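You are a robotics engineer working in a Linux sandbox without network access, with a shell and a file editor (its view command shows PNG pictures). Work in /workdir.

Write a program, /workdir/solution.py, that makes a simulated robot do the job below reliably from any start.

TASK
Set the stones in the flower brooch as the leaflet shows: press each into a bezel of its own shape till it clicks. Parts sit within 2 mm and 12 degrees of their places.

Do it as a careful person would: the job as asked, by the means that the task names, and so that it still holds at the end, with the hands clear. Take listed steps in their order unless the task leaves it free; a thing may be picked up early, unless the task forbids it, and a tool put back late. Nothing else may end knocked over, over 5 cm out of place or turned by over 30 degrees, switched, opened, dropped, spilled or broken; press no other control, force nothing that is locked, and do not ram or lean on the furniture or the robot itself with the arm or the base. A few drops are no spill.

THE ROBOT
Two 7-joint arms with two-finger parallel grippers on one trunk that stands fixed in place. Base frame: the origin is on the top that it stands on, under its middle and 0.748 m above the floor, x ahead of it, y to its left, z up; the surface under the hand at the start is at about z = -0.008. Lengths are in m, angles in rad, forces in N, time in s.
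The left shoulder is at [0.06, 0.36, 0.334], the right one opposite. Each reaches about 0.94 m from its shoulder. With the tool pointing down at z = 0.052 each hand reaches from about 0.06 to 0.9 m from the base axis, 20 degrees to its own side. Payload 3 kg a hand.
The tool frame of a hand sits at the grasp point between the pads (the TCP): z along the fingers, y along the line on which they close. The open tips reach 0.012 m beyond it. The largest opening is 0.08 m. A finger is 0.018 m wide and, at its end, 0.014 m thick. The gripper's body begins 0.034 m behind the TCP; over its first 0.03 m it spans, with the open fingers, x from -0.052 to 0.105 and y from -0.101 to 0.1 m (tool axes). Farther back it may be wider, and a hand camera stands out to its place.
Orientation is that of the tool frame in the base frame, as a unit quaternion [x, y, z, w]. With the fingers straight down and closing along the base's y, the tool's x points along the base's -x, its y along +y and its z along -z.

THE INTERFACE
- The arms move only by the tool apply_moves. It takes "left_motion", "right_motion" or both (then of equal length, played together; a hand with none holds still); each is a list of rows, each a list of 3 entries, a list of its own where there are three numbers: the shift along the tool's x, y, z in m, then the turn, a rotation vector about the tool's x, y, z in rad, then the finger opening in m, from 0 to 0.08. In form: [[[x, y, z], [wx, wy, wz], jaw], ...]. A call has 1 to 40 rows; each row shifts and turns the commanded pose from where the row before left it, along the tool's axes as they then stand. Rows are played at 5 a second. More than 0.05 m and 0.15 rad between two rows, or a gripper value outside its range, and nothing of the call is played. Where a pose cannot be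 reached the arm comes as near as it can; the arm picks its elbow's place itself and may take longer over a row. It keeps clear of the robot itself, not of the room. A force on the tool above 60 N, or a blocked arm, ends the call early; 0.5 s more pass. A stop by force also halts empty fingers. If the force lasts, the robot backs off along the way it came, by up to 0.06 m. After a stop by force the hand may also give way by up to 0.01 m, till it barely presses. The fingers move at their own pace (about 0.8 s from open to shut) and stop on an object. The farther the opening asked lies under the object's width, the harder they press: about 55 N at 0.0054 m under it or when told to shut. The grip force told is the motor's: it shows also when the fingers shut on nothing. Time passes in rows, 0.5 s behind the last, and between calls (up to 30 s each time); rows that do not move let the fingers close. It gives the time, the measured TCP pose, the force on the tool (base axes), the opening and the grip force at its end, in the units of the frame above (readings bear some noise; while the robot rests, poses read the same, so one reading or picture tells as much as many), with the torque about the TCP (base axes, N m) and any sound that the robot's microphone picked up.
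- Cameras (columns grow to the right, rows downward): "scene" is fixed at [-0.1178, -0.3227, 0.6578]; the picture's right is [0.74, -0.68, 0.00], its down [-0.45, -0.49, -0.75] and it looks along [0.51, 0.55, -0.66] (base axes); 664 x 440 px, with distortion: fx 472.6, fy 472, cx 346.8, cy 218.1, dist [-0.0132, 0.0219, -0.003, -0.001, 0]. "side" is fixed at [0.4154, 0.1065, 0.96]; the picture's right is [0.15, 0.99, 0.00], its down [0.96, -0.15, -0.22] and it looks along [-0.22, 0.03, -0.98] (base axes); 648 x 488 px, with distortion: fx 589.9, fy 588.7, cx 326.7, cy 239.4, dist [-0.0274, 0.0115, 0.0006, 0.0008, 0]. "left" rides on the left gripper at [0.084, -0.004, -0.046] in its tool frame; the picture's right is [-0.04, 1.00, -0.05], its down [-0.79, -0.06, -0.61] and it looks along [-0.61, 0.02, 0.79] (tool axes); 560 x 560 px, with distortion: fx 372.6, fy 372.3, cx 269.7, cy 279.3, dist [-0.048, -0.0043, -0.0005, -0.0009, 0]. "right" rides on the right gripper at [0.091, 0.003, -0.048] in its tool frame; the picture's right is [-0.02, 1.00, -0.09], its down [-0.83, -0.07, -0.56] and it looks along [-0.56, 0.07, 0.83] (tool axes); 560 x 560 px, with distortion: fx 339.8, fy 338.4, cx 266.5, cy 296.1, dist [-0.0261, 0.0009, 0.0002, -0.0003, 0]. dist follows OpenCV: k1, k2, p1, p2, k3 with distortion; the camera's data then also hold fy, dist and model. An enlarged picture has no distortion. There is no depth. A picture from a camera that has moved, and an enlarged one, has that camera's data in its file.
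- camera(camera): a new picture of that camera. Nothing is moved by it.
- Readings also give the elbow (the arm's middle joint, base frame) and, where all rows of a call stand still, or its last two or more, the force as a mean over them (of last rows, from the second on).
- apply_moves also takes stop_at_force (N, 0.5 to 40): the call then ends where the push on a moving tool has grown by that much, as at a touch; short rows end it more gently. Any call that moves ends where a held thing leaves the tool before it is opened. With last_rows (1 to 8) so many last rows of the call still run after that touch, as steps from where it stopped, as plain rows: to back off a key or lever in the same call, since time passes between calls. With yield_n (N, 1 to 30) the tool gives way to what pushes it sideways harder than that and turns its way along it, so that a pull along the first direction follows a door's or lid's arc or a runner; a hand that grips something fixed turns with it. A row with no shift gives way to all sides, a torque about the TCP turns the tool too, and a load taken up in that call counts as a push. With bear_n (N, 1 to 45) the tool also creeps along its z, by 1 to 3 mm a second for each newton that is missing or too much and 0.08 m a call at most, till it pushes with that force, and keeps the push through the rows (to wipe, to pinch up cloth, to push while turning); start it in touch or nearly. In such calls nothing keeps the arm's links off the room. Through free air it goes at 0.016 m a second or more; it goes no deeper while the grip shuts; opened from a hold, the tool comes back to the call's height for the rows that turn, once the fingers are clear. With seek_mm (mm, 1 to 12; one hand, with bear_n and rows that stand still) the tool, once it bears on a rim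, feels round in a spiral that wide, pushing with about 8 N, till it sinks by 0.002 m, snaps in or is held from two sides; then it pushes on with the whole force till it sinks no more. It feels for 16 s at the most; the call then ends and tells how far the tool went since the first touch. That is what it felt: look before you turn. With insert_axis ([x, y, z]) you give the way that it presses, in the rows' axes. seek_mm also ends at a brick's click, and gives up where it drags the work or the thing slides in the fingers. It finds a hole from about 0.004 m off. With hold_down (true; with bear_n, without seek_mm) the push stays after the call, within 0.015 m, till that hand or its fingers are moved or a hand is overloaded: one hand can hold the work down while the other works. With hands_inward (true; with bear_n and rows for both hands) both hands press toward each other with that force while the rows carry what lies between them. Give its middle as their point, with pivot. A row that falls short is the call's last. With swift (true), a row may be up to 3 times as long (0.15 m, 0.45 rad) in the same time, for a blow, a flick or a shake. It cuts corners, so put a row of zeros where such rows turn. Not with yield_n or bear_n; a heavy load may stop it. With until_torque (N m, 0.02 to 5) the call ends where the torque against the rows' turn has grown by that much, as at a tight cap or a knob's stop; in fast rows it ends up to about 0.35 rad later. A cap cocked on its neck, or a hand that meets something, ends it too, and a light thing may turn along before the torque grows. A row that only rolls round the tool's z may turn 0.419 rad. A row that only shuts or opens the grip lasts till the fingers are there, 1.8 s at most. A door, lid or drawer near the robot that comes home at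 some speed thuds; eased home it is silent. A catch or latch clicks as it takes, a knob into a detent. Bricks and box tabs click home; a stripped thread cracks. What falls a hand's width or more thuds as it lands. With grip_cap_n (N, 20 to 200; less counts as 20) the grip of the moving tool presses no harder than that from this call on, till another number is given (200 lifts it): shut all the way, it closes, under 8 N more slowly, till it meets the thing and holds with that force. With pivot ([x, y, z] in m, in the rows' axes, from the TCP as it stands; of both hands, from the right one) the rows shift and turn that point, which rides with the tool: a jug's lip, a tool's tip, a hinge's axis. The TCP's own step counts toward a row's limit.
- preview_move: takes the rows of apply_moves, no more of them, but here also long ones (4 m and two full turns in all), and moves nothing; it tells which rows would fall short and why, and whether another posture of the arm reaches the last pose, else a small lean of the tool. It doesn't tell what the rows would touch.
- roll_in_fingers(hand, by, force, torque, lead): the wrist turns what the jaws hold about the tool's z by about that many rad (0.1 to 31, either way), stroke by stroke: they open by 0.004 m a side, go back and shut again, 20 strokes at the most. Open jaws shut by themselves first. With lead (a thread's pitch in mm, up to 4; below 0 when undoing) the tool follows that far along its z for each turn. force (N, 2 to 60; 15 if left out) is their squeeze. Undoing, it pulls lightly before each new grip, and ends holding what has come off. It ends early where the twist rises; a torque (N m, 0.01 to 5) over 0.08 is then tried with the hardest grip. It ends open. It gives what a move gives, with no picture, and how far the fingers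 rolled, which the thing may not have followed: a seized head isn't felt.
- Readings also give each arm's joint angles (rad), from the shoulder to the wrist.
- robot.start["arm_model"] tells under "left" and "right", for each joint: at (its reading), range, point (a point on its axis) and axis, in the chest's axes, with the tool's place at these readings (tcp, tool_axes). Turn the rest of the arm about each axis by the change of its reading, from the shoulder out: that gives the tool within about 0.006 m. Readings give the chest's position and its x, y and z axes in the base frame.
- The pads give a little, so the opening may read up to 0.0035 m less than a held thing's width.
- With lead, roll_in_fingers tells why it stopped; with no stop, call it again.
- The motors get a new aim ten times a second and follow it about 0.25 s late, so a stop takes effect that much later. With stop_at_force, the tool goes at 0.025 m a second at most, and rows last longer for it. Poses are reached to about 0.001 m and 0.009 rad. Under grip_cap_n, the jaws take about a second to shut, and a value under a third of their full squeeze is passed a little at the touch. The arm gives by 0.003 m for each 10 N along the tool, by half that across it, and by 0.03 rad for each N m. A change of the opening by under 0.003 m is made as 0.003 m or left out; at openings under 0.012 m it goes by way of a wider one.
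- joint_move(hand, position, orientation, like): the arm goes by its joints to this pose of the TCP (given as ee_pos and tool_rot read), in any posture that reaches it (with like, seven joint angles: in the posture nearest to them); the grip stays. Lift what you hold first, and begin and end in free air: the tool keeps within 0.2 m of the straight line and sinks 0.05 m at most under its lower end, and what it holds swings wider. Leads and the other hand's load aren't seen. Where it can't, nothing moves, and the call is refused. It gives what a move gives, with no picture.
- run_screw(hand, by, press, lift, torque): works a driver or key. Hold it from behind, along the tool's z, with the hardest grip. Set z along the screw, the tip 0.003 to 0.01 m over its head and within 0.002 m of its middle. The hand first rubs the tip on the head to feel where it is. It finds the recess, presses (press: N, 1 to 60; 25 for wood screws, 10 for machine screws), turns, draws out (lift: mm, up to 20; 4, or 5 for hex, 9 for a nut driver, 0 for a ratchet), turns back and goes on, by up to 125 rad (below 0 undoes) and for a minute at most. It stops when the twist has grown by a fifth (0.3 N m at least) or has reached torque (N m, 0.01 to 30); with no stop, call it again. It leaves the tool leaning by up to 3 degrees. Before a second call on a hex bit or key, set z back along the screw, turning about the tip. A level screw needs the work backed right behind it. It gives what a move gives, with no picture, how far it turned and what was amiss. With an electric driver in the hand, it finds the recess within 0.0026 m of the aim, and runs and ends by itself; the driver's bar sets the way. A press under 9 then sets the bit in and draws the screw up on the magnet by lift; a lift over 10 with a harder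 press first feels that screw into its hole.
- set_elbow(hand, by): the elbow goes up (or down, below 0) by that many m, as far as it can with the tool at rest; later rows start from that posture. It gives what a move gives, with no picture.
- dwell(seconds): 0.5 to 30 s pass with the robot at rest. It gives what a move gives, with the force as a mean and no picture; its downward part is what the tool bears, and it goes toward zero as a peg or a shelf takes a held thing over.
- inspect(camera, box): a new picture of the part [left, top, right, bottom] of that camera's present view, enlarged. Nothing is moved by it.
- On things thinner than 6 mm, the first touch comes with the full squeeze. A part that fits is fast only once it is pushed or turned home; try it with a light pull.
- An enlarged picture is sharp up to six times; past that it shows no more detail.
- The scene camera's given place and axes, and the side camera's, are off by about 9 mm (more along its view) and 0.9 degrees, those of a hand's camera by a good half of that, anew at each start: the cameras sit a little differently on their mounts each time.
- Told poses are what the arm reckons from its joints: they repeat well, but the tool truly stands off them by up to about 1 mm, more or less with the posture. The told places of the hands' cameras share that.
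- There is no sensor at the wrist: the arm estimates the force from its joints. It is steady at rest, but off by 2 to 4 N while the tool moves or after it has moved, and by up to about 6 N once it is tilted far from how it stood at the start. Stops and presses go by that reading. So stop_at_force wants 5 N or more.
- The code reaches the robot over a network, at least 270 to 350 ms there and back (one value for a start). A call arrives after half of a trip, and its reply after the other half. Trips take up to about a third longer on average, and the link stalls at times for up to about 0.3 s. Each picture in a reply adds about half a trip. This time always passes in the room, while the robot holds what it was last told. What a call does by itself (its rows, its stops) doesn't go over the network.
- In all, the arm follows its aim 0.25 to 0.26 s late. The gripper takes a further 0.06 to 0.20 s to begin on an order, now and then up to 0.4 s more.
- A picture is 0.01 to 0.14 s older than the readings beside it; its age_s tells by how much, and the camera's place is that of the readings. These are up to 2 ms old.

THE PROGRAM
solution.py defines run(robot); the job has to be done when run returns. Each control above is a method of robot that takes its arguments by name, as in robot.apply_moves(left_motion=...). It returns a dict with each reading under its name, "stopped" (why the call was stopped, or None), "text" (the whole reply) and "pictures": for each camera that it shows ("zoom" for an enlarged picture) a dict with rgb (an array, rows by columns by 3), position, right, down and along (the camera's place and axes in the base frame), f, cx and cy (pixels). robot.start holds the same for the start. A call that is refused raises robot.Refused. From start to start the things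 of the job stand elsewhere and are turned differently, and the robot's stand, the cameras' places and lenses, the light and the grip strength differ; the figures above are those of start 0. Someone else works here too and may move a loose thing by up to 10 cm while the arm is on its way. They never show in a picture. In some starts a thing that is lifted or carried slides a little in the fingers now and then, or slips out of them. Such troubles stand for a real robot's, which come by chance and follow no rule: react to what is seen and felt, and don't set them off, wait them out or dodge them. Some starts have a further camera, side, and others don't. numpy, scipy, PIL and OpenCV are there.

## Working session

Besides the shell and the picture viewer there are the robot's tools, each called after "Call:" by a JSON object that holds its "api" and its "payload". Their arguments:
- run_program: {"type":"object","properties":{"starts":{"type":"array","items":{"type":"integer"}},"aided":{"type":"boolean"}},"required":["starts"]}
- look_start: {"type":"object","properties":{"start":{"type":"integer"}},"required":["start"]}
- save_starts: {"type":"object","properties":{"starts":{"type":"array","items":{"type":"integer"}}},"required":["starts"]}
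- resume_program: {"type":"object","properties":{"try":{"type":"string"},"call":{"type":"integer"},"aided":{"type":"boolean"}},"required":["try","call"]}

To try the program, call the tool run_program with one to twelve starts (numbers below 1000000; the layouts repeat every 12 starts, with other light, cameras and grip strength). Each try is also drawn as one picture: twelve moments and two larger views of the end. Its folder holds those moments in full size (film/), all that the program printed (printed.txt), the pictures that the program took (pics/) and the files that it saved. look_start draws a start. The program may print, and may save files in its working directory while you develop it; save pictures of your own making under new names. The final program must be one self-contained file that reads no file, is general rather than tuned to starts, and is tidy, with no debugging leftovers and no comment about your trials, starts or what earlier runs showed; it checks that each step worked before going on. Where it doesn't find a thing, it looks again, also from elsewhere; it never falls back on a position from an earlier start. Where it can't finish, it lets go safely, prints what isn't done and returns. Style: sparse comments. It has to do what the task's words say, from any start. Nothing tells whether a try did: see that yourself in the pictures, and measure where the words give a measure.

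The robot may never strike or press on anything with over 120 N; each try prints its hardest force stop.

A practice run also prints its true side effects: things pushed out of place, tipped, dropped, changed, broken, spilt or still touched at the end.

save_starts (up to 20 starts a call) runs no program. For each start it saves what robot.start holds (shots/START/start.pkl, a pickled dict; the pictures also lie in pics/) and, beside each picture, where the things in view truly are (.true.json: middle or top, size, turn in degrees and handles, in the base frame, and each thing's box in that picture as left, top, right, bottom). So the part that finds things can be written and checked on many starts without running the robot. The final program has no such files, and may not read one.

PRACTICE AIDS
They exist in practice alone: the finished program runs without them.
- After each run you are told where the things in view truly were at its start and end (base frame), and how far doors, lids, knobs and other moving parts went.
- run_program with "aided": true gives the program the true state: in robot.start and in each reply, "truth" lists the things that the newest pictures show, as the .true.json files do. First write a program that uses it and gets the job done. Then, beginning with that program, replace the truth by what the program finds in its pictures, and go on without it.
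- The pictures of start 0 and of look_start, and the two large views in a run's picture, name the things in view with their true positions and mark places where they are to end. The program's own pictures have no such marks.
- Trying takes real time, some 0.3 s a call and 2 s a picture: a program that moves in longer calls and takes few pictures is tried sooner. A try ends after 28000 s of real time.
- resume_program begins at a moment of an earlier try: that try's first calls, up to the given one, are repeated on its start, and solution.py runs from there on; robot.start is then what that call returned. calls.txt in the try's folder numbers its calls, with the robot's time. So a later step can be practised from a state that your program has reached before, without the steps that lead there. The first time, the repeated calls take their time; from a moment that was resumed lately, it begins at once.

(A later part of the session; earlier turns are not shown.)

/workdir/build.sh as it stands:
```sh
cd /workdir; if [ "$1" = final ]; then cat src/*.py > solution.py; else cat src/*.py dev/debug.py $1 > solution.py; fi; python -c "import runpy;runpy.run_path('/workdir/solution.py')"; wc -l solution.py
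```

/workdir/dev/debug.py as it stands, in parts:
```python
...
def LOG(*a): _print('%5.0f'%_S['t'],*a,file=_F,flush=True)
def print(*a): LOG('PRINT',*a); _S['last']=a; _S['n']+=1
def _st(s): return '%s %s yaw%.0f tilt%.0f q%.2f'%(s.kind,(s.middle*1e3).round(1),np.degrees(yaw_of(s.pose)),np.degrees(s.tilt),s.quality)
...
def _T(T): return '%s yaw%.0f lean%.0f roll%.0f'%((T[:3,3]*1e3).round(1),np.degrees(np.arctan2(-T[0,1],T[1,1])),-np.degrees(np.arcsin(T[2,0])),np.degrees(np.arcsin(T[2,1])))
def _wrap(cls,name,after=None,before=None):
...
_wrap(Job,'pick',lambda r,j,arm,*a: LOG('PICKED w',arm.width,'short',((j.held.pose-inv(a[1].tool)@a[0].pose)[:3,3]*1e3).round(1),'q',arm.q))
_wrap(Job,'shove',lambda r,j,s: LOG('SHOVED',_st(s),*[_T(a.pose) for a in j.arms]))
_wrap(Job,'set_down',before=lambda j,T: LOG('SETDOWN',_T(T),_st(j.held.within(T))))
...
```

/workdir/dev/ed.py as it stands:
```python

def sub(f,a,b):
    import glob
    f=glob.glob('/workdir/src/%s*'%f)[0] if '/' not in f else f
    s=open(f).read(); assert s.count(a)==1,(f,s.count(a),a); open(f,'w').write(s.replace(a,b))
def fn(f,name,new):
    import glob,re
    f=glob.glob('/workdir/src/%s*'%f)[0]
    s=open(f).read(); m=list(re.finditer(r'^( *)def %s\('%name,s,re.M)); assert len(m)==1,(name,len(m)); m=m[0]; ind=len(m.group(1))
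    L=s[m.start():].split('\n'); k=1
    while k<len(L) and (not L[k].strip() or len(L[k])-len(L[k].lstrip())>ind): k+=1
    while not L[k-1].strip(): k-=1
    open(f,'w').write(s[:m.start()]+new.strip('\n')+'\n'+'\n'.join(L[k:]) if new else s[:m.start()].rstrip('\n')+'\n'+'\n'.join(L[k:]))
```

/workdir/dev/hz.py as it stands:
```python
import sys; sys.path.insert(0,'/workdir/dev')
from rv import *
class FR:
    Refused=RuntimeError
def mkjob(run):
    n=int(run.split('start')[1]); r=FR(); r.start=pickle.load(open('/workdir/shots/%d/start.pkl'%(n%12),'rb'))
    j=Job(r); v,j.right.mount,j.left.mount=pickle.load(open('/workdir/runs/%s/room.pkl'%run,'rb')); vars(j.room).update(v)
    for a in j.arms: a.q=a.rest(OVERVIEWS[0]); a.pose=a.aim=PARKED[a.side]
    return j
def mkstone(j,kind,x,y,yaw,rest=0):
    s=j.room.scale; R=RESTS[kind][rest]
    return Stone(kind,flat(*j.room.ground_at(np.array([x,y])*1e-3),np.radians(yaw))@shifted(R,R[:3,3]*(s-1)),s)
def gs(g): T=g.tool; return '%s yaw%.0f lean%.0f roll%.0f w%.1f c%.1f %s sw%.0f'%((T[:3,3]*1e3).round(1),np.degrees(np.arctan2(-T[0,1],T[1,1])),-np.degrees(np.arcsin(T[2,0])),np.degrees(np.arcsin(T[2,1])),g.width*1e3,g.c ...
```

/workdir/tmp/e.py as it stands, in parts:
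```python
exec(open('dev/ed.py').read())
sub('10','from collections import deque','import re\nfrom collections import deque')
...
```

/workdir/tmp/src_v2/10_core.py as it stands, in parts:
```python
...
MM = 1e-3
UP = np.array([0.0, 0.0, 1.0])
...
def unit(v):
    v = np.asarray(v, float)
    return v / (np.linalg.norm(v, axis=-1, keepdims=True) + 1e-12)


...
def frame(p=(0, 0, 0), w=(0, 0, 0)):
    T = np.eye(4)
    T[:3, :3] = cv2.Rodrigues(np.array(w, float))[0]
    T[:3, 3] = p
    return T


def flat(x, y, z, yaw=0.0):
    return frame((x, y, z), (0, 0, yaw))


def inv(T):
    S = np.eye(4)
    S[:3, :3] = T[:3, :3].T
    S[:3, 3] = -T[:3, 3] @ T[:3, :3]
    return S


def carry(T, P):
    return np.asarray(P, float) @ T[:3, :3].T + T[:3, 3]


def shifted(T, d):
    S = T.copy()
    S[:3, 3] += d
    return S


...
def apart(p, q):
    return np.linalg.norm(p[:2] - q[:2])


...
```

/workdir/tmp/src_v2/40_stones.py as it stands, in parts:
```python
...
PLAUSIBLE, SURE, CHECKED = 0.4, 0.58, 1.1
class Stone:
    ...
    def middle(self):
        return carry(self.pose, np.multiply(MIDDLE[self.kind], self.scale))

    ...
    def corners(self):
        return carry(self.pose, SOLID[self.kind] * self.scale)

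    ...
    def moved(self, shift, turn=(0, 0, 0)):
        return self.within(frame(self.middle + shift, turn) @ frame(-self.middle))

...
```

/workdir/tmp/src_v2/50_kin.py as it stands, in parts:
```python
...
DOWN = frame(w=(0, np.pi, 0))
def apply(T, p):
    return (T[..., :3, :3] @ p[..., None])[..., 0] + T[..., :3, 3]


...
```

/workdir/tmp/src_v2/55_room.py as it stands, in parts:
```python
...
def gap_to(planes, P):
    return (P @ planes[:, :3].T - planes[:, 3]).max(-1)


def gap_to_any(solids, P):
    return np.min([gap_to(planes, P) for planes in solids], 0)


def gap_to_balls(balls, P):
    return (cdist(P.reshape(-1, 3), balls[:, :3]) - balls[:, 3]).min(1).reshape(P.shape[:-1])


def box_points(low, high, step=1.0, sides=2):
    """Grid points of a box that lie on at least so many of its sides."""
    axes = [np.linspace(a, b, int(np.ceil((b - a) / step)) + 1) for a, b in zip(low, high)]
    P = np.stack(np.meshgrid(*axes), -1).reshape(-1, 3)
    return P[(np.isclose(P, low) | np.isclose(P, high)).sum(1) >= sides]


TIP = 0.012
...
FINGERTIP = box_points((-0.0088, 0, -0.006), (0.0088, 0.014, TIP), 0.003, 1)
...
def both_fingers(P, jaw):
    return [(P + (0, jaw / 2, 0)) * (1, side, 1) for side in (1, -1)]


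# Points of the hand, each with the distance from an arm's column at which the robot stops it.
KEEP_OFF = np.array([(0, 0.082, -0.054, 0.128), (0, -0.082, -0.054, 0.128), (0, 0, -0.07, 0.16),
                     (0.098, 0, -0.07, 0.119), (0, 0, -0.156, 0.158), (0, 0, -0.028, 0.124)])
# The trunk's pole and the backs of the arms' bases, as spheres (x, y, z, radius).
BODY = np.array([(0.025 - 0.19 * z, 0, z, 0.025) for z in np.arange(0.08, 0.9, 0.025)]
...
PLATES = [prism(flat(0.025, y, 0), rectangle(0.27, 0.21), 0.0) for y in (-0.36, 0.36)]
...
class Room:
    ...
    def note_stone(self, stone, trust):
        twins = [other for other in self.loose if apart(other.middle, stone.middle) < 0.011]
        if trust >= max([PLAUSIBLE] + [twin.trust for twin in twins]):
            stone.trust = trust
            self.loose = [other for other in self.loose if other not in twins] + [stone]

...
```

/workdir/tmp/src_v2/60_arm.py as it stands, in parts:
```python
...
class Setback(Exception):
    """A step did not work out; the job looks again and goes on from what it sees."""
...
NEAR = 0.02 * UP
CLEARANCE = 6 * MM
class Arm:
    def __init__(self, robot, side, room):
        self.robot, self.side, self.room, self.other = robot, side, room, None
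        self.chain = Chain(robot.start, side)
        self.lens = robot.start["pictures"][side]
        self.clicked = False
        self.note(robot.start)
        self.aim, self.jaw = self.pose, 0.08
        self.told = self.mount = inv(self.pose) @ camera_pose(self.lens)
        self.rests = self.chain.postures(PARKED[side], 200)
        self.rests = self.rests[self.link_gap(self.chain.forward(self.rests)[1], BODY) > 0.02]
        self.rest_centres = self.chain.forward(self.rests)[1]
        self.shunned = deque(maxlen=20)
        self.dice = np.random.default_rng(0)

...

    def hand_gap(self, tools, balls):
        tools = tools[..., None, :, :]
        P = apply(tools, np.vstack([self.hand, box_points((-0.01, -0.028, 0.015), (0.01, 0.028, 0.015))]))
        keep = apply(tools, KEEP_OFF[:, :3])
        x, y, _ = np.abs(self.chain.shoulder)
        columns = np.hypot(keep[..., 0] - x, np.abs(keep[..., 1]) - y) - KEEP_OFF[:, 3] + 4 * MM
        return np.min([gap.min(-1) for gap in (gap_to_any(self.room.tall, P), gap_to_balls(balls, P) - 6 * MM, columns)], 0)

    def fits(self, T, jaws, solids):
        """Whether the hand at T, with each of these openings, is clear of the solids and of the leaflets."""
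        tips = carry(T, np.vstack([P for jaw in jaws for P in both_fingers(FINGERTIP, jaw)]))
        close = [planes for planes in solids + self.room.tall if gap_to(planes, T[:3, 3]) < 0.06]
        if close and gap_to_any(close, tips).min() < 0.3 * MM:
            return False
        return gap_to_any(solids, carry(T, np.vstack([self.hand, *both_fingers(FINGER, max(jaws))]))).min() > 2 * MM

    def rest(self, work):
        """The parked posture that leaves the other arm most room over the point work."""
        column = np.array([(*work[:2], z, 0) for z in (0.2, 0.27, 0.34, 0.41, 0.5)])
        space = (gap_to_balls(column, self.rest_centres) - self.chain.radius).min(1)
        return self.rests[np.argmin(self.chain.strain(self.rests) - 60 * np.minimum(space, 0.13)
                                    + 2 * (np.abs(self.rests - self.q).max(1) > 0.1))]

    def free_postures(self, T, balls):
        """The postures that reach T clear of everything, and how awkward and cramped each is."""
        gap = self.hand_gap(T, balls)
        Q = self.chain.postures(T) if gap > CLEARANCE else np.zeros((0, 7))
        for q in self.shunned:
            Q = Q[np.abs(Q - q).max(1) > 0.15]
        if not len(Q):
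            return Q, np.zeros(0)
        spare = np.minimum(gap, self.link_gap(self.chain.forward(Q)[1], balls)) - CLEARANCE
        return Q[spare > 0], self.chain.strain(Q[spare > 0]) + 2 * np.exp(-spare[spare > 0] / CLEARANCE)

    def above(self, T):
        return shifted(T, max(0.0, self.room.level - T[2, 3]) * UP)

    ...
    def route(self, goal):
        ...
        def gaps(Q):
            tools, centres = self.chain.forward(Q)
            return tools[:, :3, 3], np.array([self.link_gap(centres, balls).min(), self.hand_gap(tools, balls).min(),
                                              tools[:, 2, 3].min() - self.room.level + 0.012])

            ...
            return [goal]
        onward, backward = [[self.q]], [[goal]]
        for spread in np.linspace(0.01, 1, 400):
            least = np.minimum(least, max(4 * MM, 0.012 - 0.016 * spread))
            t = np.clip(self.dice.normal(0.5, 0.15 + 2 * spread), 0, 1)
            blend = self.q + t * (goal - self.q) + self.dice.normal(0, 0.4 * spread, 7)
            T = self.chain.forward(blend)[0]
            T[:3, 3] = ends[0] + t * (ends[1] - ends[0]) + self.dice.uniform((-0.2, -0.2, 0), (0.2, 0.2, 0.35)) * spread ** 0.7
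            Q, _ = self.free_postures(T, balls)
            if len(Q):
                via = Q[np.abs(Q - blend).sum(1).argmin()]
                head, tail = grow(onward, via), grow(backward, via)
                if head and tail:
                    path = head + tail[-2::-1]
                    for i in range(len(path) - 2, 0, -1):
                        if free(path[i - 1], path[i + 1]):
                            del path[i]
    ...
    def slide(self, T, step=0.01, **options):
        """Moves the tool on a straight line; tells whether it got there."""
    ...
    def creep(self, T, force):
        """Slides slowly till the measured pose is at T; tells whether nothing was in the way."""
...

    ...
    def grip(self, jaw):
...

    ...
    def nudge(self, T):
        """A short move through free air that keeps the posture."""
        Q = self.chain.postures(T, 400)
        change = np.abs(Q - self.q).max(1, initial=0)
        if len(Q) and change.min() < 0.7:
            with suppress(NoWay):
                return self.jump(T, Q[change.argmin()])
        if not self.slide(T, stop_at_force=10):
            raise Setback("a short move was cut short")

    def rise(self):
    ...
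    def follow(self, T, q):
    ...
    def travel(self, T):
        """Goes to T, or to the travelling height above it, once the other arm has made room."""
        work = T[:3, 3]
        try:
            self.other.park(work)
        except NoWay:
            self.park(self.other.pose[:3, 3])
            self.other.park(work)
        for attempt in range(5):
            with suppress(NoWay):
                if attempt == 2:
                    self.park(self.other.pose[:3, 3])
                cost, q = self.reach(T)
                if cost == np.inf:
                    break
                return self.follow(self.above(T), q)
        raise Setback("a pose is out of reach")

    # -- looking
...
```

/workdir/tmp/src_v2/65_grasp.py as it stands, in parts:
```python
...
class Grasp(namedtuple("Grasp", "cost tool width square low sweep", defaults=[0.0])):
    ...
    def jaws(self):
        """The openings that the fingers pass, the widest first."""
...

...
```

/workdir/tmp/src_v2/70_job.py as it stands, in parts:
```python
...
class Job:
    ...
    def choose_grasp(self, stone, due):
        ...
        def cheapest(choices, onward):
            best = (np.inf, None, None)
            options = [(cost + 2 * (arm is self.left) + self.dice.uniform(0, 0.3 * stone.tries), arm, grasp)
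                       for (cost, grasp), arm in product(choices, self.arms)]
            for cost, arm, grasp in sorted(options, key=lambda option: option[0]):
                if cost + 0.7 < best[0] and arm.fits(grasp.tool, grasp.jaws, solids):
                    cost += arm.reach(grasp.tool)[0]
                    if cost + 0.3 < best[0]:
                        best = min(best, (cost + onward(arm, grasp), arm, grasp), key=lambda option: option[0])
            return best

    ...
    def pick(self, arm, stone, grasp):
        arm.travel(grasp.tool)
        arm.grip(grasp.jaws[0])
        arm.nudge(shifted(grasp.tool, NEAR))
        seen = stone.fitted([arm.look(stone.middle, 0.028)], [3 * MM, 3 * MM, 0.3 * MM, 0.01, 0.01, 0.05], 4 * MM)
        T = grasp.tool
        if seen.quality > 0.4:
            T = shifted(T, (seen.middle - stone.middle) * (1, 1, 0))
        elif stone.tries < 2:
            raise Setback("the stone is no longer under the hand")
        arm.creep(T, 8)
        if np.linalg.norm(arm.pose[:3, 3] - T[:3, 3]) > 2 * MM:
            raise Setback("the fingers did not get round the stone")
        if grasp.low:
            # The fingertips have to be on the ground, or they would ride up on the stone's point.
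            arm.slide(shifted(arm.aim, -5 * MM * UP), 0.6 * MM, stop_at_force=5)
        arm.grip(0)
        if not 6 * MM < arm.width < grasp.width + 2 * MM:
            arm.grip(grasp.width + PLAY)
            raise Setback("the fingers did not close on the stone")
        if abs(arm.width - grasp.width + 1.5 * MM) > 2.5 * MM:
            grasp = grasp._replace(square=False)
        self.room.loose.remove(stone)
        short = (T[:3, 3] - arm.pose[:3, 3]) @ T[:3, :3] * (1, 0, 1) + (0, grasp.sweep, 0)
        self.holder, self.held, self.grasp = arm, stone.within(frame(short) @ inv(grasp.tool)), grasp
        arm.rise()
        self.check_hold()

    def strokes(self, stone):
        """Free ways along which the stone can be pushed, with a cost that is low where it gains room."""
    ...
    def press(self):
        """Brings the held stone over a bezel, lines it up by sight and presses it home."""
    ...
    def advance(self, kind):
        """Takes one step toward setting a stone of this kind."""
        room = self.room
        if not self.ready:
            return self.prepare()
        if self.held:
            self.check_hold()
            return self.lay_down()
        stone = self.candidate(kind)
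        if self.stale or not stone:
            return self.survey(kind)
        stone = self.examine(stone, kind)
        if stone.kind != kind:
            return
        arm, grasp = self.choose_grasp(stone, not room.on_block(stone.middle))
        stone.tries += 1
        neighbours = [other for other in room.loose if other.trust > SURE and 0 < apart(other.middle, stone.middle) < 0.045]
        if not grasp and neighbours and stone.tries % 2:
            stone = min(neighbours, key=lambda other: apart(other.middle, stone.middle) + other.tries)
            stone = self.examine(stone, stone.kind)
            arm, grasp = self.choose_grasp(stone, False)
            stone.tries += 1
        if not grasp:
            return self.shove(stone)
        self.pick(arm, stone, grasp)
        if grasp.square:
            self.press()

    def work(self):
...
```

```bash
cd /workdir && python - <<'EOF'
exec(open('dev/ed.py').read())
sub('55','''# Points of the hand, each with the distance from an arm's column at which the robot stops it.
KEEP_OFF = np.array([(0, 0.082, -0.054, 0.128), (0, -0.082, -0.054, 0.128), (0, 0, -0.07, 0.16),
                     (0.098, 0, -0.07, 0.119), (0, 0, -0.156, 0.158), (0, 0, -0.028, 0.124)])
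''','''def column_gap(tools, jaw, shoulder):
    """How far the hand is from where the robot stops it, on the way to either arm's column."""
    palm, tip = (0, 0.082, -0.054, 0.124), (0, jaw / 2 + 0.008, 0.003, 0.114)
    balls = np.vstack([(0, 0, -0.07, 0.157), (0.098, 0, -0.07, 0.116), (0, 0, -0.156, 0.154),
                       palm, tip, np.multiply([palm, tip], (1, -1, 1, 1))])
    x, y, z = np.moveaxis(apply(tools, balls[:, :3]), -1, 0)
    return np.linalg.norm([x - shoulder[0], np.abs(y) - abs(shoulder[1]), np.minimum(0, z - 0.05)], axis=0) - balls[:, 3]


''')
fn('60','hand_gap','''
    def hand_gap(self, tools, jaw, balls):
        tools = tools[..., None, :, :]
        P = apply(tools, np.vstack([self.hand, box_points((-0.01, -0.028, 0.015), (0.01, 0.028, 0.015))]))
        gaps = gap_to_any(self.room.tall, P), gap_to_balls(balls, P) - 6 * MM, column_gap(tools, jaw, self.chain.shoulder)
        return np.min([gap.min(-1) for gap in gaps], 0)
''')
sub('60','''    def free_postures(self, T, balls):''','''    def free_postures(self, T, jaw, balls):''')
sub('60','''        gap = self.hand_gap(T, balls)
''','''        gap = self.hand_gap(T, jaw, balls)
''')
fn('60','reach','''
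    def reach(self, T, jaw=0.0, slant=0.0):
        """Cost of working at T, and the posture above it (off by slant) from which to come down; infinite where that can't be."""
        balls = self.other.balls(self.other.rest(T[:3, 3] + slant))
        low, low_cost = high, high_cost = self.free_postures(T, jaw, balls)
        if len(low) and T[2, 3] < self.room.level:
            high, high_cost = self.free_postures(self.above(shifted(T, slant)), jaw, balls)
        if not len(high):
            return np.inf, None
        change = cdist(high, low, "chebyshev")
        cost = np.where(change < 0.6, low_cost + 2 * change, np.inf).min(1) + 0.15 * np.abs(high - self.q).sum(1) + 0.3 * high_cost
        misses = sum(apart(miss[:3, 3], T[:3, 3]) < 0.01 and np.abs(miss - T)[:3, :3].max() < 0.1 for miss in self.missed)
        return cost.min() + 3 * misses, high[cost.argmin()]
''')
sub('60','self.hand_gap(tools, balls).min(),','self.hand_gap(tools, self.jaw, balls).min(),')
sub('60','Q, _ = self.free_postures(T, balls)','Q, _ = self.free_postures(T, self.jaw, balls)')
sub('60','self.shunned = deque(maxlen=20)','self.shunned, self.missed = deque(maxlen=20), []')
sub('60','''        if not self.slide(T, stop_at_force=10):
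            raise Setback("a short move was cut short")''','''        if not self.slide(T, stop_at_force=10):
            self.missed.append(T)
            raise Setback("a short move was cut short")''')
sub('60','''                cost, q = self.reach(T)
                if cost == np.inf:
                    break
                return self.follow(self.above(T), q)
''','''                cost, q = self.reach(T)
                if cost == np.inf:
                    break
                return self.follow(self.above(T), q)
        self.missed.append(T)
''')
fn('65','shoves','''
Shove = namedtuple("Shove", "cost tool jaw on_top")


def pushes(stone, stroke):
    """Shoves in which the shut fingertips stand just behind the stone."""
    ahead = flat(*stone.middle[:2], stone.bottom, np.arctan2(stroke[1], stroke[0]))
    behind = carry(inv(ahead), stone.corners)[:, 0].min() - 3 * MM
    for turn, skew, lean in product(*map(np.radians, ([0, 90, 180, 270], [0, 14, -14], [0, 15, -15, 22, 28, -30, -42]))):
        T = flat(0, 0, 0, turn + skew) @ DOWN @ frame(w=(0, -lean, 0))
        tips = carry(T, np.vstack(both_fingers(FINGERTIP, 0)))
        for aside in (0, 0.4, -0.4, 0.85, -0.85) if T[0, 2] < 0.3 else ():
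            y = aside * np.ptp(tips[:, 1]) / 2 - 7 * MM * T[1, 2]
            x = behind - tips[np.abs(tips[:, 1] + y) < 9 * MM, 0].max()
            tool = ahead @ shifted(T, (x, y, 1.5 * MM - tips[:, 2].min()))
            yield Shove(2 * abs(lean) + 5 * abs(skew) + 4 * aside ** 2, tool, 0, False)


def drags(stone, stroke):
    """Shoves in which the lowest edge of one fingertip rests on top of the stone."""
    ahead = flat(*stone.middle[:2], stone.corners[:, 2].max(), np.arctan2(stroke[1], stroke[0])) @ flat(-MM, 0, 0)
    for turn, lean in product(np.radians(np.arange(-84, 85, 12)), np.radians([10, 22, 29, 35, -30, -44, -50, -56])):
        T = flat(0, 0, 0, turn + np.pi * (lean > 0)) @ DOWN @ frame(w=(0, -lean, 0))
        for jaw in (0, 0.035, 0.07):
            edge = carry(T, (np.copysign(0.0088, lean), np.copysign(jaw / 2 + 0.009, -T[0, 1]), TIP))
            yield Shove(2 + abs(lean) + 0.5 * abs(turn) + 10 * jaw, ahead @ shifted(T, -edge), jaw, True)
''')
fn('70','shove','''
    def choose_shove(self, stone):
        solids, best = self.room.low(but=stone), (np.inf, None, None, None)
        options = [(cost + way.cost + 2 * (arm is self.left) + self.dice.uniform(0, 0.3 * stone.tries), arm, way, stroke)
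                   for cost, stroke in self.strokes(stone) for way in (*pushes(stone, stroke), *drags(stone, stroke))
                   for arm in self.arms if column_gap(way.tool, way.jaw, arm.chain.shoulder).min() > CLEARANCE]
        for cost, arm, way, stroke in sorted(options, key=lambda option: option[0]):
            if cost + 0.7 < best[0] and all(arm.fits(shifted(way.tool, part * stroke), [way.jaw], solids) for part in (0, 0.5, 1)):
                effort = arm.reach(shifted(way.tool, stroke), way.jaw)[0]
                for lift in (0, way.lift) if cost + effort < best[0] else ():
                    effort = max(effort, arm.reach(shifted(way.tool, lift), way.jaw, stroke)[0])
                best = min(best, (cost + effort, arm, way, stroke), key=lambda option: option[0])
        return best[1:]

    def shove(self, stone):
        """Pushes or drags a stone toward more room; tells whether there was a way to."""
        arm, way, stroke = self.choose_shove(stone)
        if not arm:
            return False
        arm.grip(way.jaw)
        arm.travel(shifted(way.tool, stroke))
        for offset in (stroke, 0):
            arm.nudge(shifted(way.tool, way.lift + offset))
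        if way.on_top:
            placed = not arm.slide(shifted(arm.aim, -way.lift - 4 * MM * UP), 0.8 * MM, stop_at_force=5)
            arm.slide(shifted(arm.aim, -1.2 * MM * UP * placed))
        else:
            placed = arm.creep(way.tool, 8)
        if placed and arm.slide(shifted(arm.aim, stroke), 2.5 * MM, stop_at_force=10):
            self.room.loose.remove(stone)
            self.room.note_stone(stone.moved(0.85 * stroke), CHECKED)
        arm.slide(shifted(arm.aim, way.lift))
        arm.nudge(shifted(way.tool, way.lift + stroke))
        arm.rise()
        return True
''')
sub('65','''Shove = namedtuple("Shove", "cost tool jaw on_top")
''','''class Shove(namedtuple("Shove", "cost tool jaw on_top")):
    @property
    def lift(self):
        """The shift that takes the fingertips clear over the stone."""
        return (0.005 if self.on_top else 0.02) * UP
''')
sub('70','''        arm.travel(grasp.tool)
        arm.grip(grasp.jaws[0])
''','''        arm.grip(grasp.jaws[0])
        arm.travel(grasp.tool)
''')
sub('70','cost += arm.reach(grasp.tool)[0]','cost += arm.reach(grasp.tool, grasp.jaws[0])[0]')
sub('70','''        if stone.kind != kind:
            return
''','''        if stone.kind != kind:
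            return
        # Beside an arm's column, a grasp that misses could knock the stone out of reach.
        if min(apart(stone.middle, arm.chain.shoulder) for arm in self.arms) < 0.145 and stone.tries % 5 < 4:
            stone.tries += 1
            if self.shove(stone):
                return
''')
sub('70','''        if not grasp:
            return self.shove(stone)
        self.pick(arm, stone, grasp)
        if grasp.square:
            self.press()
''','''        if grasp:
            self.pick(arm, stone, grasp)
            if grasp.square:
                self.press()
        elif not self.shove(stone):
            raise Setback("the stone can't be taken where it lies")
''')
EOF
cat > tmp/t7.py <<'EOF'
exec(open('/workdir/dev/hz.py').read())
j=mkjob('038_start50004'); room=j.room
for x,y,yaw in [(103,241,-159),(70,243,178),(97,247,180),(131,247,0),(111,246,43),(60,247,0),(30,247,0),(0,240,0),(167,270,90),(167,300,90),(168,330,90),(168,360,90),(175,360,0),(168,400,90),(168,440,90),(130,473,0),(80,473,0)]:
    st=mkstone(j,'petal',x,y,yaw); t=time.time(); a,w,s=j.choose_shove(st)
    print(x,y,'d%.0f'%np.hypot(x-60,y-360),a and (a.side,'cost%.1f'%w.cost,w.jaw,w.on_top,(s*1e3).round(),gs(Grasp(0,w.tool,0,0,0))[:45],'gap%.1f'%(column_gap(shifted(w.tool,w.lift),w.jaw,a.chain.shoulder).min()*1e3)),'%.1fs'%(time.time()-t),flush=True)
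EOF
python tmp/t7.py
```

```text
103 241 d127 ('right', 'cost3.3', 0.035, True, array([ 20., -29.,   0.]), '[ 90.1 218.3  18.1] yaw-32 lean-44 roll0 w0.0', 'gap14.6') 2.7s
70 243 d117 ('right', 'cost3.1', 0, True, array([ 20., -29.,   0.]), '[ 66.8 233.9  17.4] yaw-44 lean-56 roll0 w0.0', 'gap8.7') 2.4s
97 247 d119 ('right', 'cost3.2', 0, True, array([ 20., -29.,   0.]), '[ 95.9 237.5  17.4] yaw-32 lean-56 roll0 w0.0', 'gap10.1') 2.4s
131 247 d133 ('right', 'cost3.4', 0.035, True, array([ 20., -29.,   0.]), '[123.2 222.2  18.1] yaw-20 lean-44 roll0 w0.0', 'gap21.1') 1.6s
111 246 d125 ('right', 'cost3.4', 0.035, True, array([ 20., -29.,   0.]), '[ 99.4 222.5  17.8] yaw-32 lean-50 roll0 w0.0', 'gap14.8') 2.3s
60 247 d113 None 0.5s
30 247 d117 ('right', 'cost5.1', 0, False, array([34., -7.,  0.]), '[  1.8 236.2   8.9] yaw93 lean28 roll0 w0.0 c', 'gap9.5') 1.2s
0 240 d134 ('right', 'cost3.6', 0.07, True, array([ 20., -29.,   0.]), '[ 42.6 232.   18.1] yaw76 lean29 roll0 w0.0 c', 'gap6.0') 2.9s
167 270 d140 ('right', 'cost4.0', 0.07, True, array([  2., -35.,   0.]), '[163.7 227.1  18.2] yaw-2 lean-30 roll0 w0.0 ', 'gap19.4') 0.5s
167 300 d123 ('right', 'cost4.0', 0.035, True, array([  2., -35.,   0.]), '[169.5 274.4  17.8] yaw-2 lean-50 roll0 w0.0 ', 'gap13.1') 0.1s
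168 330 d112 None 0.4s
168 360 d108 None 0.6s
175 360 d115 ('right', 'cost3.0', 0, True, array([34., -7.,  0.]), '[180.7 368.1  17.4] yaw-11 lean-56 roll0 w0.0', 'gap6.3') 1.4s
168 400 d115 ('right', 'cost3.4', 0.035, True, array([34., -7.,  0.]), '[182.  422.6  17.4] yaw-23 lean-56 roll0 w0.0', 'gap6.5') 2.6s
168 440 d134 ('left', 'cost3.0', 0, True, array([33., 11.,  0.]), '[168.9 449.8  17.4] yaw19 lean-56 roll0 w0.0 ', 'gap25.1') 5.7s
130 473 d133 ('left', 'cost3.0', 0, True, array([23., 26.,  0.]), '[125.9 481.9  17.4] yaw49 lean-56 roll0 w0.0 ', 'gap23.7') 4.7s
80 473 d115 ('left', 'cost3.3', 0.035, True, array([15., 31.,  0.]), '[ 58.  488.3  17.4] yaw64 lean-56 roll0 w0.0 ', 'gap6.1') 3.8s
```

```bash
cd /workdir && python - <<'EOF'
exec(open('dev/ed.py').read())
fn('65','drags','''
def drags(stone, stroke):
    """Shoves in which the lowest edge of one fingertip rests on top of the stone."""
    ahead = flat(*stone.middle[:2], stone.corners[:, 2].max(), np.arctan2(stroke[1], stroke[0]))
    for turn, lean in product(np.radians(np.arange(-84, 85, 12)), np.radians([10, 22, 29, 35, -30, -44, -50, -56])):
        T = flat(0, 0, 0, turn + np.pi * (lean > 0)) @ DOWN @ frame(w=(0, -lean, 0))
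        for jaw, (x, cost) in product((0, 0.035, 0.07), ((-MM, 2), (2.5 * MM, 5))):
            edge = carry(T, (np.copysign(0.0088, lean), np.copysign(jaw / 2 + 0.009, -T[0, 1]), TIP))
            yield Shove(cost + abs(lean) + 0.5 * abs(turn) + 10 * jaw, ahead @ shifted(T, (x, 0, 0) - edge), jaw, True)
''')
s=open('dev/debug.py').read()
s=s.replace("_wrap(Job,'shove',lambda r,j,s: LOG('SHOVED',_st(s),*[_T(a.pose) for a in j.arms]))",
"_wrap(Job,'choose_shove',lambda r,j,s: LOG('SHOVED',r[0] and (r[0].side,_T(r[1].tool),'c%.1f'%r[1].cost,r[1].jaw,r[1].on_top,(r[2]*1e3).round()),'cpu%.1f'%_S['dt']))")
open('dev/debug.py','w').write(s)
EOF
cat > dev/inj2.py <<'EOF'

_ex=Job.examine
def _ex2(j,stone,kind):
    st=_ex(j,stone,kind); c=j.left.chain.shoulder; arm=j.right; n=len(j.room.seated)
    if st.kind==kind and apart(st.middle,c)<.2 and st.bottom<j.room.table+4*MM and n not in _S.setdefault('done',[]):
        _S['done'].append(n); u=unit((c-st.middle)*(1,1,0)); L=0
        while gap_to(PLATES[1],(st.corners+L*u)*(1,1,0)-UP).min()>1.0*MM and apart(st.middle+L*u,c)>.1145: L+=.5*MM
        for dy in (0,.2,-.2,.4,-.4):
            T=flat(0,0,0,np.arctan2(-u[1],-u[0])+dy)@DOWN@frame(w=(0,np.radians(52),0)); tips=carry(T,np.vstack(both_fingers(FINGERTIP,0)))
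            low=tips[tips[:,2]<tips[:,2].min()+7*MM]
            T=shifted(T,np.append(st.middle[:2],st.bottom+2*MM-tips[:,2].min())+u*(((st.corners-st.middle)@u).min()-(low@u).max()-3*MM))
            if arm.fits(T,[0],j.room.low(but=st)) and arm.reach(T)[0]<20:
                LOG('INJECT push',round(L*1e3)); arm.grip(0); arm.travel(T); arm.nudge(shifted(T,NEAR)); arm.creep(T,8)
                arm.slide(shifted(T,(L+3*MM)*u),2.5*MM,stop_at_force=8); arm.slide(T); arm.rise()
                j.room.loose.remove(st); st=st.moved(L*u); j.room.note_stone(st,CHECKED); return _ex(j,st,kind)
    return st
Job.examine=_ex2
EOF
python tmp/t7.py; sh build.sh dev/inj2.py
```

```text
103 241 d127 ('right', 'cost3.3', 0.035, True, array([ 20., -29.,   0.]), '[ 90.1 218.3  18.1] yaw-32 lean-44 roll0 w0.0', 'gap14.6') 2.8s
70 243 d117 ('right', 'cost3.1', 0, True, array([ 20., -29.,   0.]), '[ 66.8 233.9  17.4] yaw-44 lean-56 roll0 w0.0', 'gap8.7') 2.8s
97 247 d119 ('right', 'cost3.2', 0, True, array([ 20., -29.,   0.]), '[ 95.9 237.5  17.4] yaw-32 lean-56 roll0 w0.0', 'gap10.1') 2.5s
131 247 d133 ('right', 'cost3.4', 0.035, True, array([ 20., -29.,   0.]), '[123.2 222.2  18.1] yaw-20 lean-44 roll0 w0.0', 'gap21.1') 1.7s
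111 246 d125 ('right', 'cost3.4', 0.035, True, array([ 20., -29.,   0.]), '[ 99.4 222.5  17.8] yaw-32 lean-50 roll0 w0.0', 'gap14.8') 2.3s
60 247 d113 ('right', 'cost6.2', 0, True, array([ 11., -33.,   0.]), '[ 57.6 234.8  17.4] yaw-47 lean-56 roll0 w0.0', 'gap7.5') 2.0s
30 247 d117 ('right', 'cost5.1', 0, False, array([34., -7.,  0.]), '[  1.8 236.2   8.9] yaw93 lean28 roll0 w0.0 c', 'gap9.5') 2.4s
0 240 d134 ('right', 'cost3.6', 0.07, True, array([ 20., -29.,   0.]), '[ 42.6 232.   18.1] yaw76 lean29 roll0 w0.0 c', 'gap6.0') 5.8s
167 270 d140 ('right', 'cost4.0', 0.07, True, array([  2., -35.,   0.]), '[163.7 227.1  18.2] yaw-2 lean-30 roll0 w0.0 ', 'gap19.4') 0.6s
167 300 d123 ('right', 'cost4.0', 0.035, True, array([  2., -35.,   0.]), '[169.5 274.4  17.8] yaw-2 lean-50 roll0 w0.0 ', 'gap13.1') 0.1s
168 330 d112 ('right', 'cost6.4', 0.035, True, array([35.,  2.,  0.]), '[179.2 355.7  17.4] yaw-8 lean-56 roll0 w0.0 ', 'gap6.5') 1.2s
168 360 d108 None 0.8s
175 360 d115 ('right', 'cost3.0', 0, True, array([34., -7.,  0.]), '[180.7 368.1  17.4] yaw-11 lean-56 roll0 w0.0', 'gap6.3') 1.7s
168 400 d115 ('right', 'cost3.4', 0.035, True, array([34., -7.,  0.]), '[182.  422.6  17.4] yaw-23 lean-56 roll0 w0.0', 'gap6.5') 3.5s
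168 440 d134 ('left', 'cost3.0', 0, True, array([33., 11.,  0.]), '[168.9 449.8  17.4] yaw19 lean-56 roll0 w0.0 ', 'gap25.1') 6.4s
130 473 d133 ('left', 'cost3.0', 0, True, array([23., 26.,  0.]), '[125.9 481.9  17.4] yaw49 lean-56 roll0 w0.0 ', 'gap23.7') 5.2s
80 473 d115 ('left', 'cost3.3', 0.035, True, array([15., 31.,  0.]), '[ 58.  488.3  17.4] yaw64 lean-56 roll0 w0.0 ', 'gap6.1') 4.7s
1892 solution.py
```

Call:
{"api": "run_program", "payload": {"starts": [0,2,5,6,8,9], "aided": true}}

```text
start 0: the program ran to its end; ended at 928 s after 601 calls; force stops 0; side effects: none; picture: runs/041_start0/film.png
truly, at the start (base frame, m): blue petal stone middle [0.447, 0.024, -0.003], turned -119.0 degrees; blue petal stone middle [0.103, 0.241, -0.003], turned -159.0 degrees; blue petal stone middle [0.351, -0.029, 0.009], turned -164.0 degrees; blue petal stone middle [0.418, 0.073, -0.003], turned -164.0 degrees; blue petal stone middle [0.349, 0.188, 0.009], turned 92.0 degrees; green leaf stone middle [0.356, 0.083, 0.009], turned -124.0 degrees; green leaf stone middle [0.365, 0.276, 0.009], turned -146.0 degrees; pink bud stone middle [0.218, 0.045, 0.009], turned 146.0 degrees; pink bud stone middle [0.107, -0.045, -0.003], turned -47.0 degrees; brooch pearl middle [0.215, 0.204, 0.011], turned -60.0 degrees; leaflet middle [0.579, 0.139, 0.127], turned -87.0 degrees; pink tiara crystal middle [0.389, -0.178, 0.008], turned -46.0 degrees; green tiara crystal middle [0.393, -0.226, 0.008], turned -66.0 degrees; brooch frame middle [0.278, 0.115, 0.018], turned -86.0 degrees; round tiara pearl middle [0.303, -0.189, 0.009], turned -86.0 degrees; round tiara pearl middle [0.349, -0.23, 0.009], turned -86.0 degrees
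truly, at the end (base frame, m): blue petal stone middle [0.251, 0.147, 0.026], turned -13.0 degrees; blue petal stone middle [0.263, 0.119, 0.026], turned 59.0 degrees; blue petal stone middle [0.301, 0.151, 0.026], turned -157.0 degrees; blue petal stone middle [0.275, 0.167, 0.026], turned -85.0 degrees; blue petal stone middle [0.293, 0.121, 0.026], turned 130.0 degrees; green leaf stone middle [0.299, 0.086, 0.026], turned 144.0 degrees; green leaf stone middle [0.263, 0.083, 0.026], turned -136.0 degrees; pink bud stone middle [0.269, 0.058, 0.026], turned 94.0 degrees; pink bud stone middle [0.296, 0.06, 0.026], turned 4.0 degrees; brooch pearl middle [0.276, 0.141, 0.028], turned -57.0 degrees; leaflet middle [0.648, -0.316, 0.127], turned -81.0 degrees; purple cloth middle [0.423, 0.726, 0.015], its own corners [[0.414, 0.737, -0.008], [0.392, 0.629, 0.004], [0.386, 0.68, 0.048], [0.488, 0.845, -0.008]], 26% lying open; green tiara crystal middle [0.393, -0.226, 0.008], turned -66.0 degrees; pink tiara crystal middle [0.389, -0.178, 0.008], turned -46.0 degrees; round tiara pearl middle [0.349, -0.23, 0.009], turned -86.0 degrees
('all stones are set',) prints 4 views 224 cpu 140

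start 2: the program ran to its end; ended at 626 s after 426 calls; force stops 0; side effects: none; picture: runs/041_start2/film.png
truly, at the start (base frame, m): blue petal stone middle [0.23, 0.081, 0.012], turned 5.0 degrees; blue petal stone middle [0.365, 0.25, 0.012], turned -140.0 degrees; blue petal stone middle [0.396, 0.046, 0.012], turned 40.0 degrees; blue petal stone middle [0.173, 0.034, 0.0], turned 23.0 degrees; blue petal stone middle [0.403, 0.24, 0.012], turned 159.0 degrees; green leaf stone middle [0.078, 0.103, 0.0], turned -107.0 degrees; green leaf stone middle [0.37, 0.164, 0.012], turned -169.0 degrees; pink bud stone middle [0.065, 0.209, 0.0], turned 35.0 degrees; pink bud stone middle [0.163, 0.188, 0.0], turned -154.0 degrees; brooch pearl middle [0.33, 0.387, 0.001], turned 2.0 degrees; leaflet middle [0.632, 0.162, 0.125], turned -85.0 degrees; leaflet middle [0.656, -0.285, 0.125], turned -78.0 degrees; pink tiara crystal middle [0.393, -0.138, 0.011], turned -38.0 degrees; green tiara crystal middle [0.403, -0.184, 0.011], turned -58.0 degrees; round tiara pearl middle [0.361, -0.194, 0.012], turned -78.0 degrees; round tiara pearl middle [0.31, -0.16, 0.012], turned -78.0 degrees
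truly, at the end (base frame, m): blue petal stone middle [0.292, 0.166, 0.028], turned -86.0 degrees; blue petal stone middle [0.316, 0.15, 0.028], turned -160.0 degrees; blue petal stone middle [0.279, 0.121, 0.028], turned 57.0 degrees; blue petal stone middle [0.269, 0.148, 0.028], turned -14.0 degrees; blue petal stone middle [0.309, 0.122, 0.028], turned 129.0 degrees; green leaf stone middle [0.313, 0.088, 0.028], turned 143.0 degrees; green leaf stone middle [0.279, 0.087, 0.028], turned -137.0 degrees; pink bud stone middle [0.31, 0.064, 0.028], turned -148.0 degrees; pink bud stone middle [0.284, 0.062, 0.028], turned -177.0 degrees; brooch pearl middle [0.293, 0.141, 0.029], turned 2.0 degrees; leaflet middle [0.656, -0.285, 0.125], turned -78.0 degrees; purple cloth middle [0.433, 0.727, 0.018], its own corners [[0.423, 0.737, -0.005], [0.403, 0.629, 0.007], [0.395, 0.681, 0.051], [0.497, 0.846, -0.005]], 26% lying open; green tiara crystal middle [0.403, -0.184, 0.011], turned -58.0 degrees; round tiara pearl middle [0.361, -0.194, 0.012], turned -78.0 degrees; pink tiara crystal middle [0.393, -0.138, 0.011], turned -38.0 degrees; blue project board middle [0.367, -0.312, 0.004], turned -78.0 degrees
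('all stones are set',) prints 2 views 155 cpu 100

start 5: the program ran to its end; ended at 876 s after 535 calls; force stops 0; side effects: none; picture: runs/041_start5/film.png
truly, at the start (base frame, m): blue petal stone middle [0.49, 0.156, 0.005], turned -98.0 degrees; blue petal stone middle [0.279, 0.549, 0.005], turned -173.0 degrees; blue petal stone middle [0.446, 0.057, 0.005], turned -116.0 degrees; blue petal stone middle [0.23, 0.426, 0.005], turned 123.0 degrees; blue petal stone middle [0.319, 0.087, 0.005], turned 140.0 degrees; green leaf stone middle [0.165, 0.237, 0.005], turned 45.0 degrees; green leaf stone middle [0.483, 0.429, 0.017], turned -163.0 degrees; pink bud stone middle [0.22, 0.283, 0.005], turned 169.0 degrees; pink bud stone middle [0.256, 0.385, 0.005], turned 168.0 degrees; brooch pearl middle [0.385, 0.378, 0.018], turned -59.0 degrees; leaflet middle [0.596, -0.207, 0.135], turned -103.0 degrees; pink tiara crystal middle [0.376, 0.025, 0.017], turned -63.0 degrees; green tiara crystal middle [0.365, -0.024, 0.017], turned -83.0 degrees; round tiara pearl middle [0.32, -0.014, 0.018], turned -103.0 degrees; brooch frame middle [0.347, 0.292, 0.025], turned -103.0 degrees; leaflet middle [0.675, 0.282, 0.135], turned -107.0 degrees
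truly, at the end (base frame, m): blue petal stone middle [0.358, 0.339, 0.032], turned -103.0 degrees; blue petal stone middle [0.331, 0.328, 0.032], turned -31.0 degrees; blue petal stone middle [0.376, 0.318, 0.032], turned -175.0 degrees; blue petal stone middle [0.334, 0.3, 0.032], turned 41.0 degrees; blue petal stone middle [0.362, 0.293, 0.032], turned 113.0 degrees; green leaf stone middle [0.324, 0.268, 0.032], turned 27.0 degrees; green leaf stone middle [0.357, 0.26, 0.032], turned 127.0 degrees; pink bud stone middle [0.347, 0.238, 0.032], turned -164.0 degrees; pink bud stone middle [0.323, 0.243, 0.032], turned 167.0 degrees; brooch pearl middle [0.352, 0.316, 0.033], turned -76.0 degrees; leaflet middle [0.596, -0.207, 0.135], turned -103.0 degrees
('all stones are set',) prints 3 views 127 cpu 95

start 6: the program ran to its end; ended at 695 s after 425 calls; force stops 0; side effects: none; picture: runs/041_start6/film.png
truly, at the start (base frame, m): blue petal stone middle [0.491, 0.199, -0.002], turned -37.0 degrees; blue petal stone middle [0.196, 0.34, -0.002], turned 137.0 degrees; blue petal stone middle [0.25, 0.181, 0.009], turned -164.0 degrees; blue petal stone middle [0.429, 0.366, 0.009], turned -143.0 degrees; blue petal stone middle [0.479, 0.125, -0.002], turned -8.0 degrees; green leaf stone middle [0.493, 0.244, -0.002], turned -9.0 degrees; green leaf stone middle [0.362, 0.164, 0.009], turned 44.0 degrees; pink bud stone middle [0.178, 0.2, -0.002], turned 160.0 degrees; pink bud stone middle [0.088, 0.153, -0.002], turned 80.0 degrees; brooch pearl middle [0.488, 0.295, -0.001], turned -37.0 degrees; leaflet middle [0.653, 0.286, 0.128], turned -96.0 degrees; leaflet middle [0.636, -0.202, 0.128], turned -90.0 degrees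; pink tiara crystal middle [0.335, -0.008, 0.009], turned -43.0 degrees; green tiara crystal middle [0.341, -0.057, 0.009], turned -63.0 degrees; brooch frame middle [0.319, 0.265, 0.018], turned -92.0 degrees; black project board middle [0.338, 0.265, 0.005], turned -92.0 degrees
truly, at the end (base frame, m): blue petal stone middle [0.32, 0.315, 0.025], turned -92.0 degrees; blue petal stone middle [0.333, 0.269, 0.025], turned 123.0 degrees; blue petal stone middle [0.343, 0.296, 0.025], turned -164.0 degrees; blue petal stone middle [0.296, 0.298, 0.025], turned -20.0 degrees; blue petal stone middle [0.304, 0.27, 0.025], turned 52.0 degrees; green leaf stone middle [0.3, 0.236, 0.025], turned 38.0 degrees; green leaf stone middle [0.334, 0.235, 0.025], turned 137.0 degrees; pink bud stone middle [0.303, 0.211, 0.025], turned 147.0 degrees; pink bud stone middle [0.329, 0.21, 0.025], turned 27.0 degrees; brooch pearl middle [0.319, 0.29, 0.027], turned -10.0 degrees; leaflet middle [0.636, -0.202, 0.128], turned -90.0 degrees; large blue tiara crystal middle [0.376, -0.295, 0.01], turned -23.0 degrees
('all stones are set',) prints 1 views 104 cpu 60

start 8: the program ran to its end; ended at 481 s after 332 calls; force stops 0; side effects: none; picture: runs/041_start8/film.png
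truly, at the start (base frame, m): blue petal stone middle [0.354, 0.114, 0.017], turned -46.0 degrees; blue petal stone middle [0.293, 0.285, 0.017], turned -175.0 degrees; blue petal stone middle [0.32, 0.214, 0.017], turned 53.0 degrees; blue petal stone middle [0.187, -0.059, 0.017], turned 148.0 degrees; blue petal stone middle [0.087, 0.197, 0.005], turned 107.0 degrees; green leaf stone middle [0.168, 0.124, 0.017], turned -42.0 degrees; green leaf stone middle [0.225, -0.037, 0.017], turned 110.0 degrees; pink bud stone middle [0.098, 0.063, 0.005], turned -43.0 degrees; pink bud stone middle [0.265, -0.089, 0.005], turned 166.0 degrees; brooch pearl middle [0.305, 0.04, 0.018], turned -55.0 degrees; leaflet middle [0.55, 0.17, 0.128], turned -88.0 degrees; purple cloth middle [0.462, 0.72, 0.023], its own corners [[0.453, 0.731, 0.0], [0.419, 0.627, 0.012], [0.418, 0.679, 0.056], [0.541, 0.83, 0.0]], 26% lying open; pink tiara crystal middle [0.309, -0.143, 0.016], turned -53.0 degrees; black project board middle [0.259, 0.12, 0.013], turned -93.0 degrees; brooch frame middle [0.24, 0.119, 0.025], turned -93.0 degrees; green tiara crystal middle [0.307, -0.191, 0.016], turned -73.0 degrees
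truly, at the end (base frame, m): blue petal stone middle [0.242, 0.169, 0.032], turned -93.0 degrees; blue petal stone middle [0.265, 0.151, 0.032], turned -165.0 degrees; blue petal stone middle [0.226, 0.125, 0.032], turned 51.0 degrees; blue petal stone middle [0.255, 0.124, 0.032], turned 123.0 degrees; blue petal stone middle [0.218, 0.153, 0.032], turned -21.0 degrees; green leaf stone middle [0.222, 0.092, 0.032], turned 38.0 degrees; green leaf stone middle [0.256, 0.09, 0.032], turned 138.0 degrees; pink bud stone middle [0.225, 0.067, 0.032], turned -64.0 degrees; pink bud stone middle [0.25, 0.066, 0.032], turned 118.0 degrees; brooch pearl middle [0.241, 0.145, 0.034], turned -29.0 degrees; leaflet middle [0.565, -0.355, 0.128], turned -94.0 degrees; purple cloth middle [0.462, 0.72, 0.023], its own corners [[0.453, 0.731, 0.0], [0.419, 0.627, 0.012], [0.418, 0.679, 0.056], [0.541, 0.83, 0.0]], 26% lying open
('all stones are set',) prints 1 views 91 cpu 50

start 9: the program ran to its end; ended at 735 s after 473 calls; force stops 0; side effects: none; picture: runs/041_start9/film.png
truly, at the start (base frame, m): blue petal stone middle [0.379, 0.054, 0.014], turned 122.0 degrees; blue petal stone middle [0.49, 0.163, 0.001], turned 46.0 degrees; blue petal stone middle [0.466, 0.067, 0.001], turned 26.0 degrees; blue petal stone middle [0.424, 0.008, 0.014], turned 76.0 degrees; blue petal stone middle [0.328, 0.209, 0.014], turned 9.0 degrees; green leaf stone middle [0.484, 0.12, 0.001], turned 136.0 degrees; green leaf stone middle [0.193, 0.255, 0.001], turned 17.0 degrees; pink bud stone middle [0.393, 0.0, 0.014], turned 41.0 degrees; pink bud stone middle [0.397, 0.148, 0.014], turned 22.0 degrees; brooch pearl middle [0.458, 0.259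, 0.016], turned 168.0 degrees; leaflet middle [0.622, 0.094, 0.131], turned -99.0 degrees; pink tiara crystal middle [0.368, -0.157, 0.012], turned -58.0 degrees; brooch frame middle [0.319, 0.105, 0.023], turned -98.0 degrees; green tiara crystal middle [0.362, -0.204, 0.012], turned -78.0 degrees; black project board middle [0.34, 0.104, 0.01], turned -98.0 degrees; round tiara pearl middle [0.283, -0.15, 0.013], turned -98.0 degrees
truly, at the end (base frame, m): blue petal stone middle [0.304, 0.112, 0.031], turned 47.0 degrees; blue petal stone middle [0.335, 0.108, 0.031], turned 118.0 degrees; blue petal stone middle [0.298, 0.143, 0.031], turned -25.0 degrees; blue petal stone middle [0.348, 0.136, 0.031], turned -170.0 degrees; blue petal stone middle [0.325, 0.158, 0.031], turned -98.0 degrees; green leaf stone middle [0.333, 0.071, 0.031], turned 132.0 degrees; green leaf stone middle [0.296, 0.076, 0.031], turned -147.0 degrees; pink bud stone middle [0.298, 0.049, 0.031], turned 53.0 degrees; pink bud stone middle [0.325, 0.046, 0.031], turned 83.0 degrees; brooch pearl middle [0.322, 0.131, 0.032], turned 162.0 degrees; leaflet middle [0.575, -0.367, 0.131], turned -91.0 degrees; green tiara crystal middle [0.362, -0.204, 0.012], turned -78.0 degrees; pink tiara crystal middle [0.368, -0.157, 0.012], turned -58.0 degrees
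('all stones are set',) prints 1 views 114 cpu 74
```

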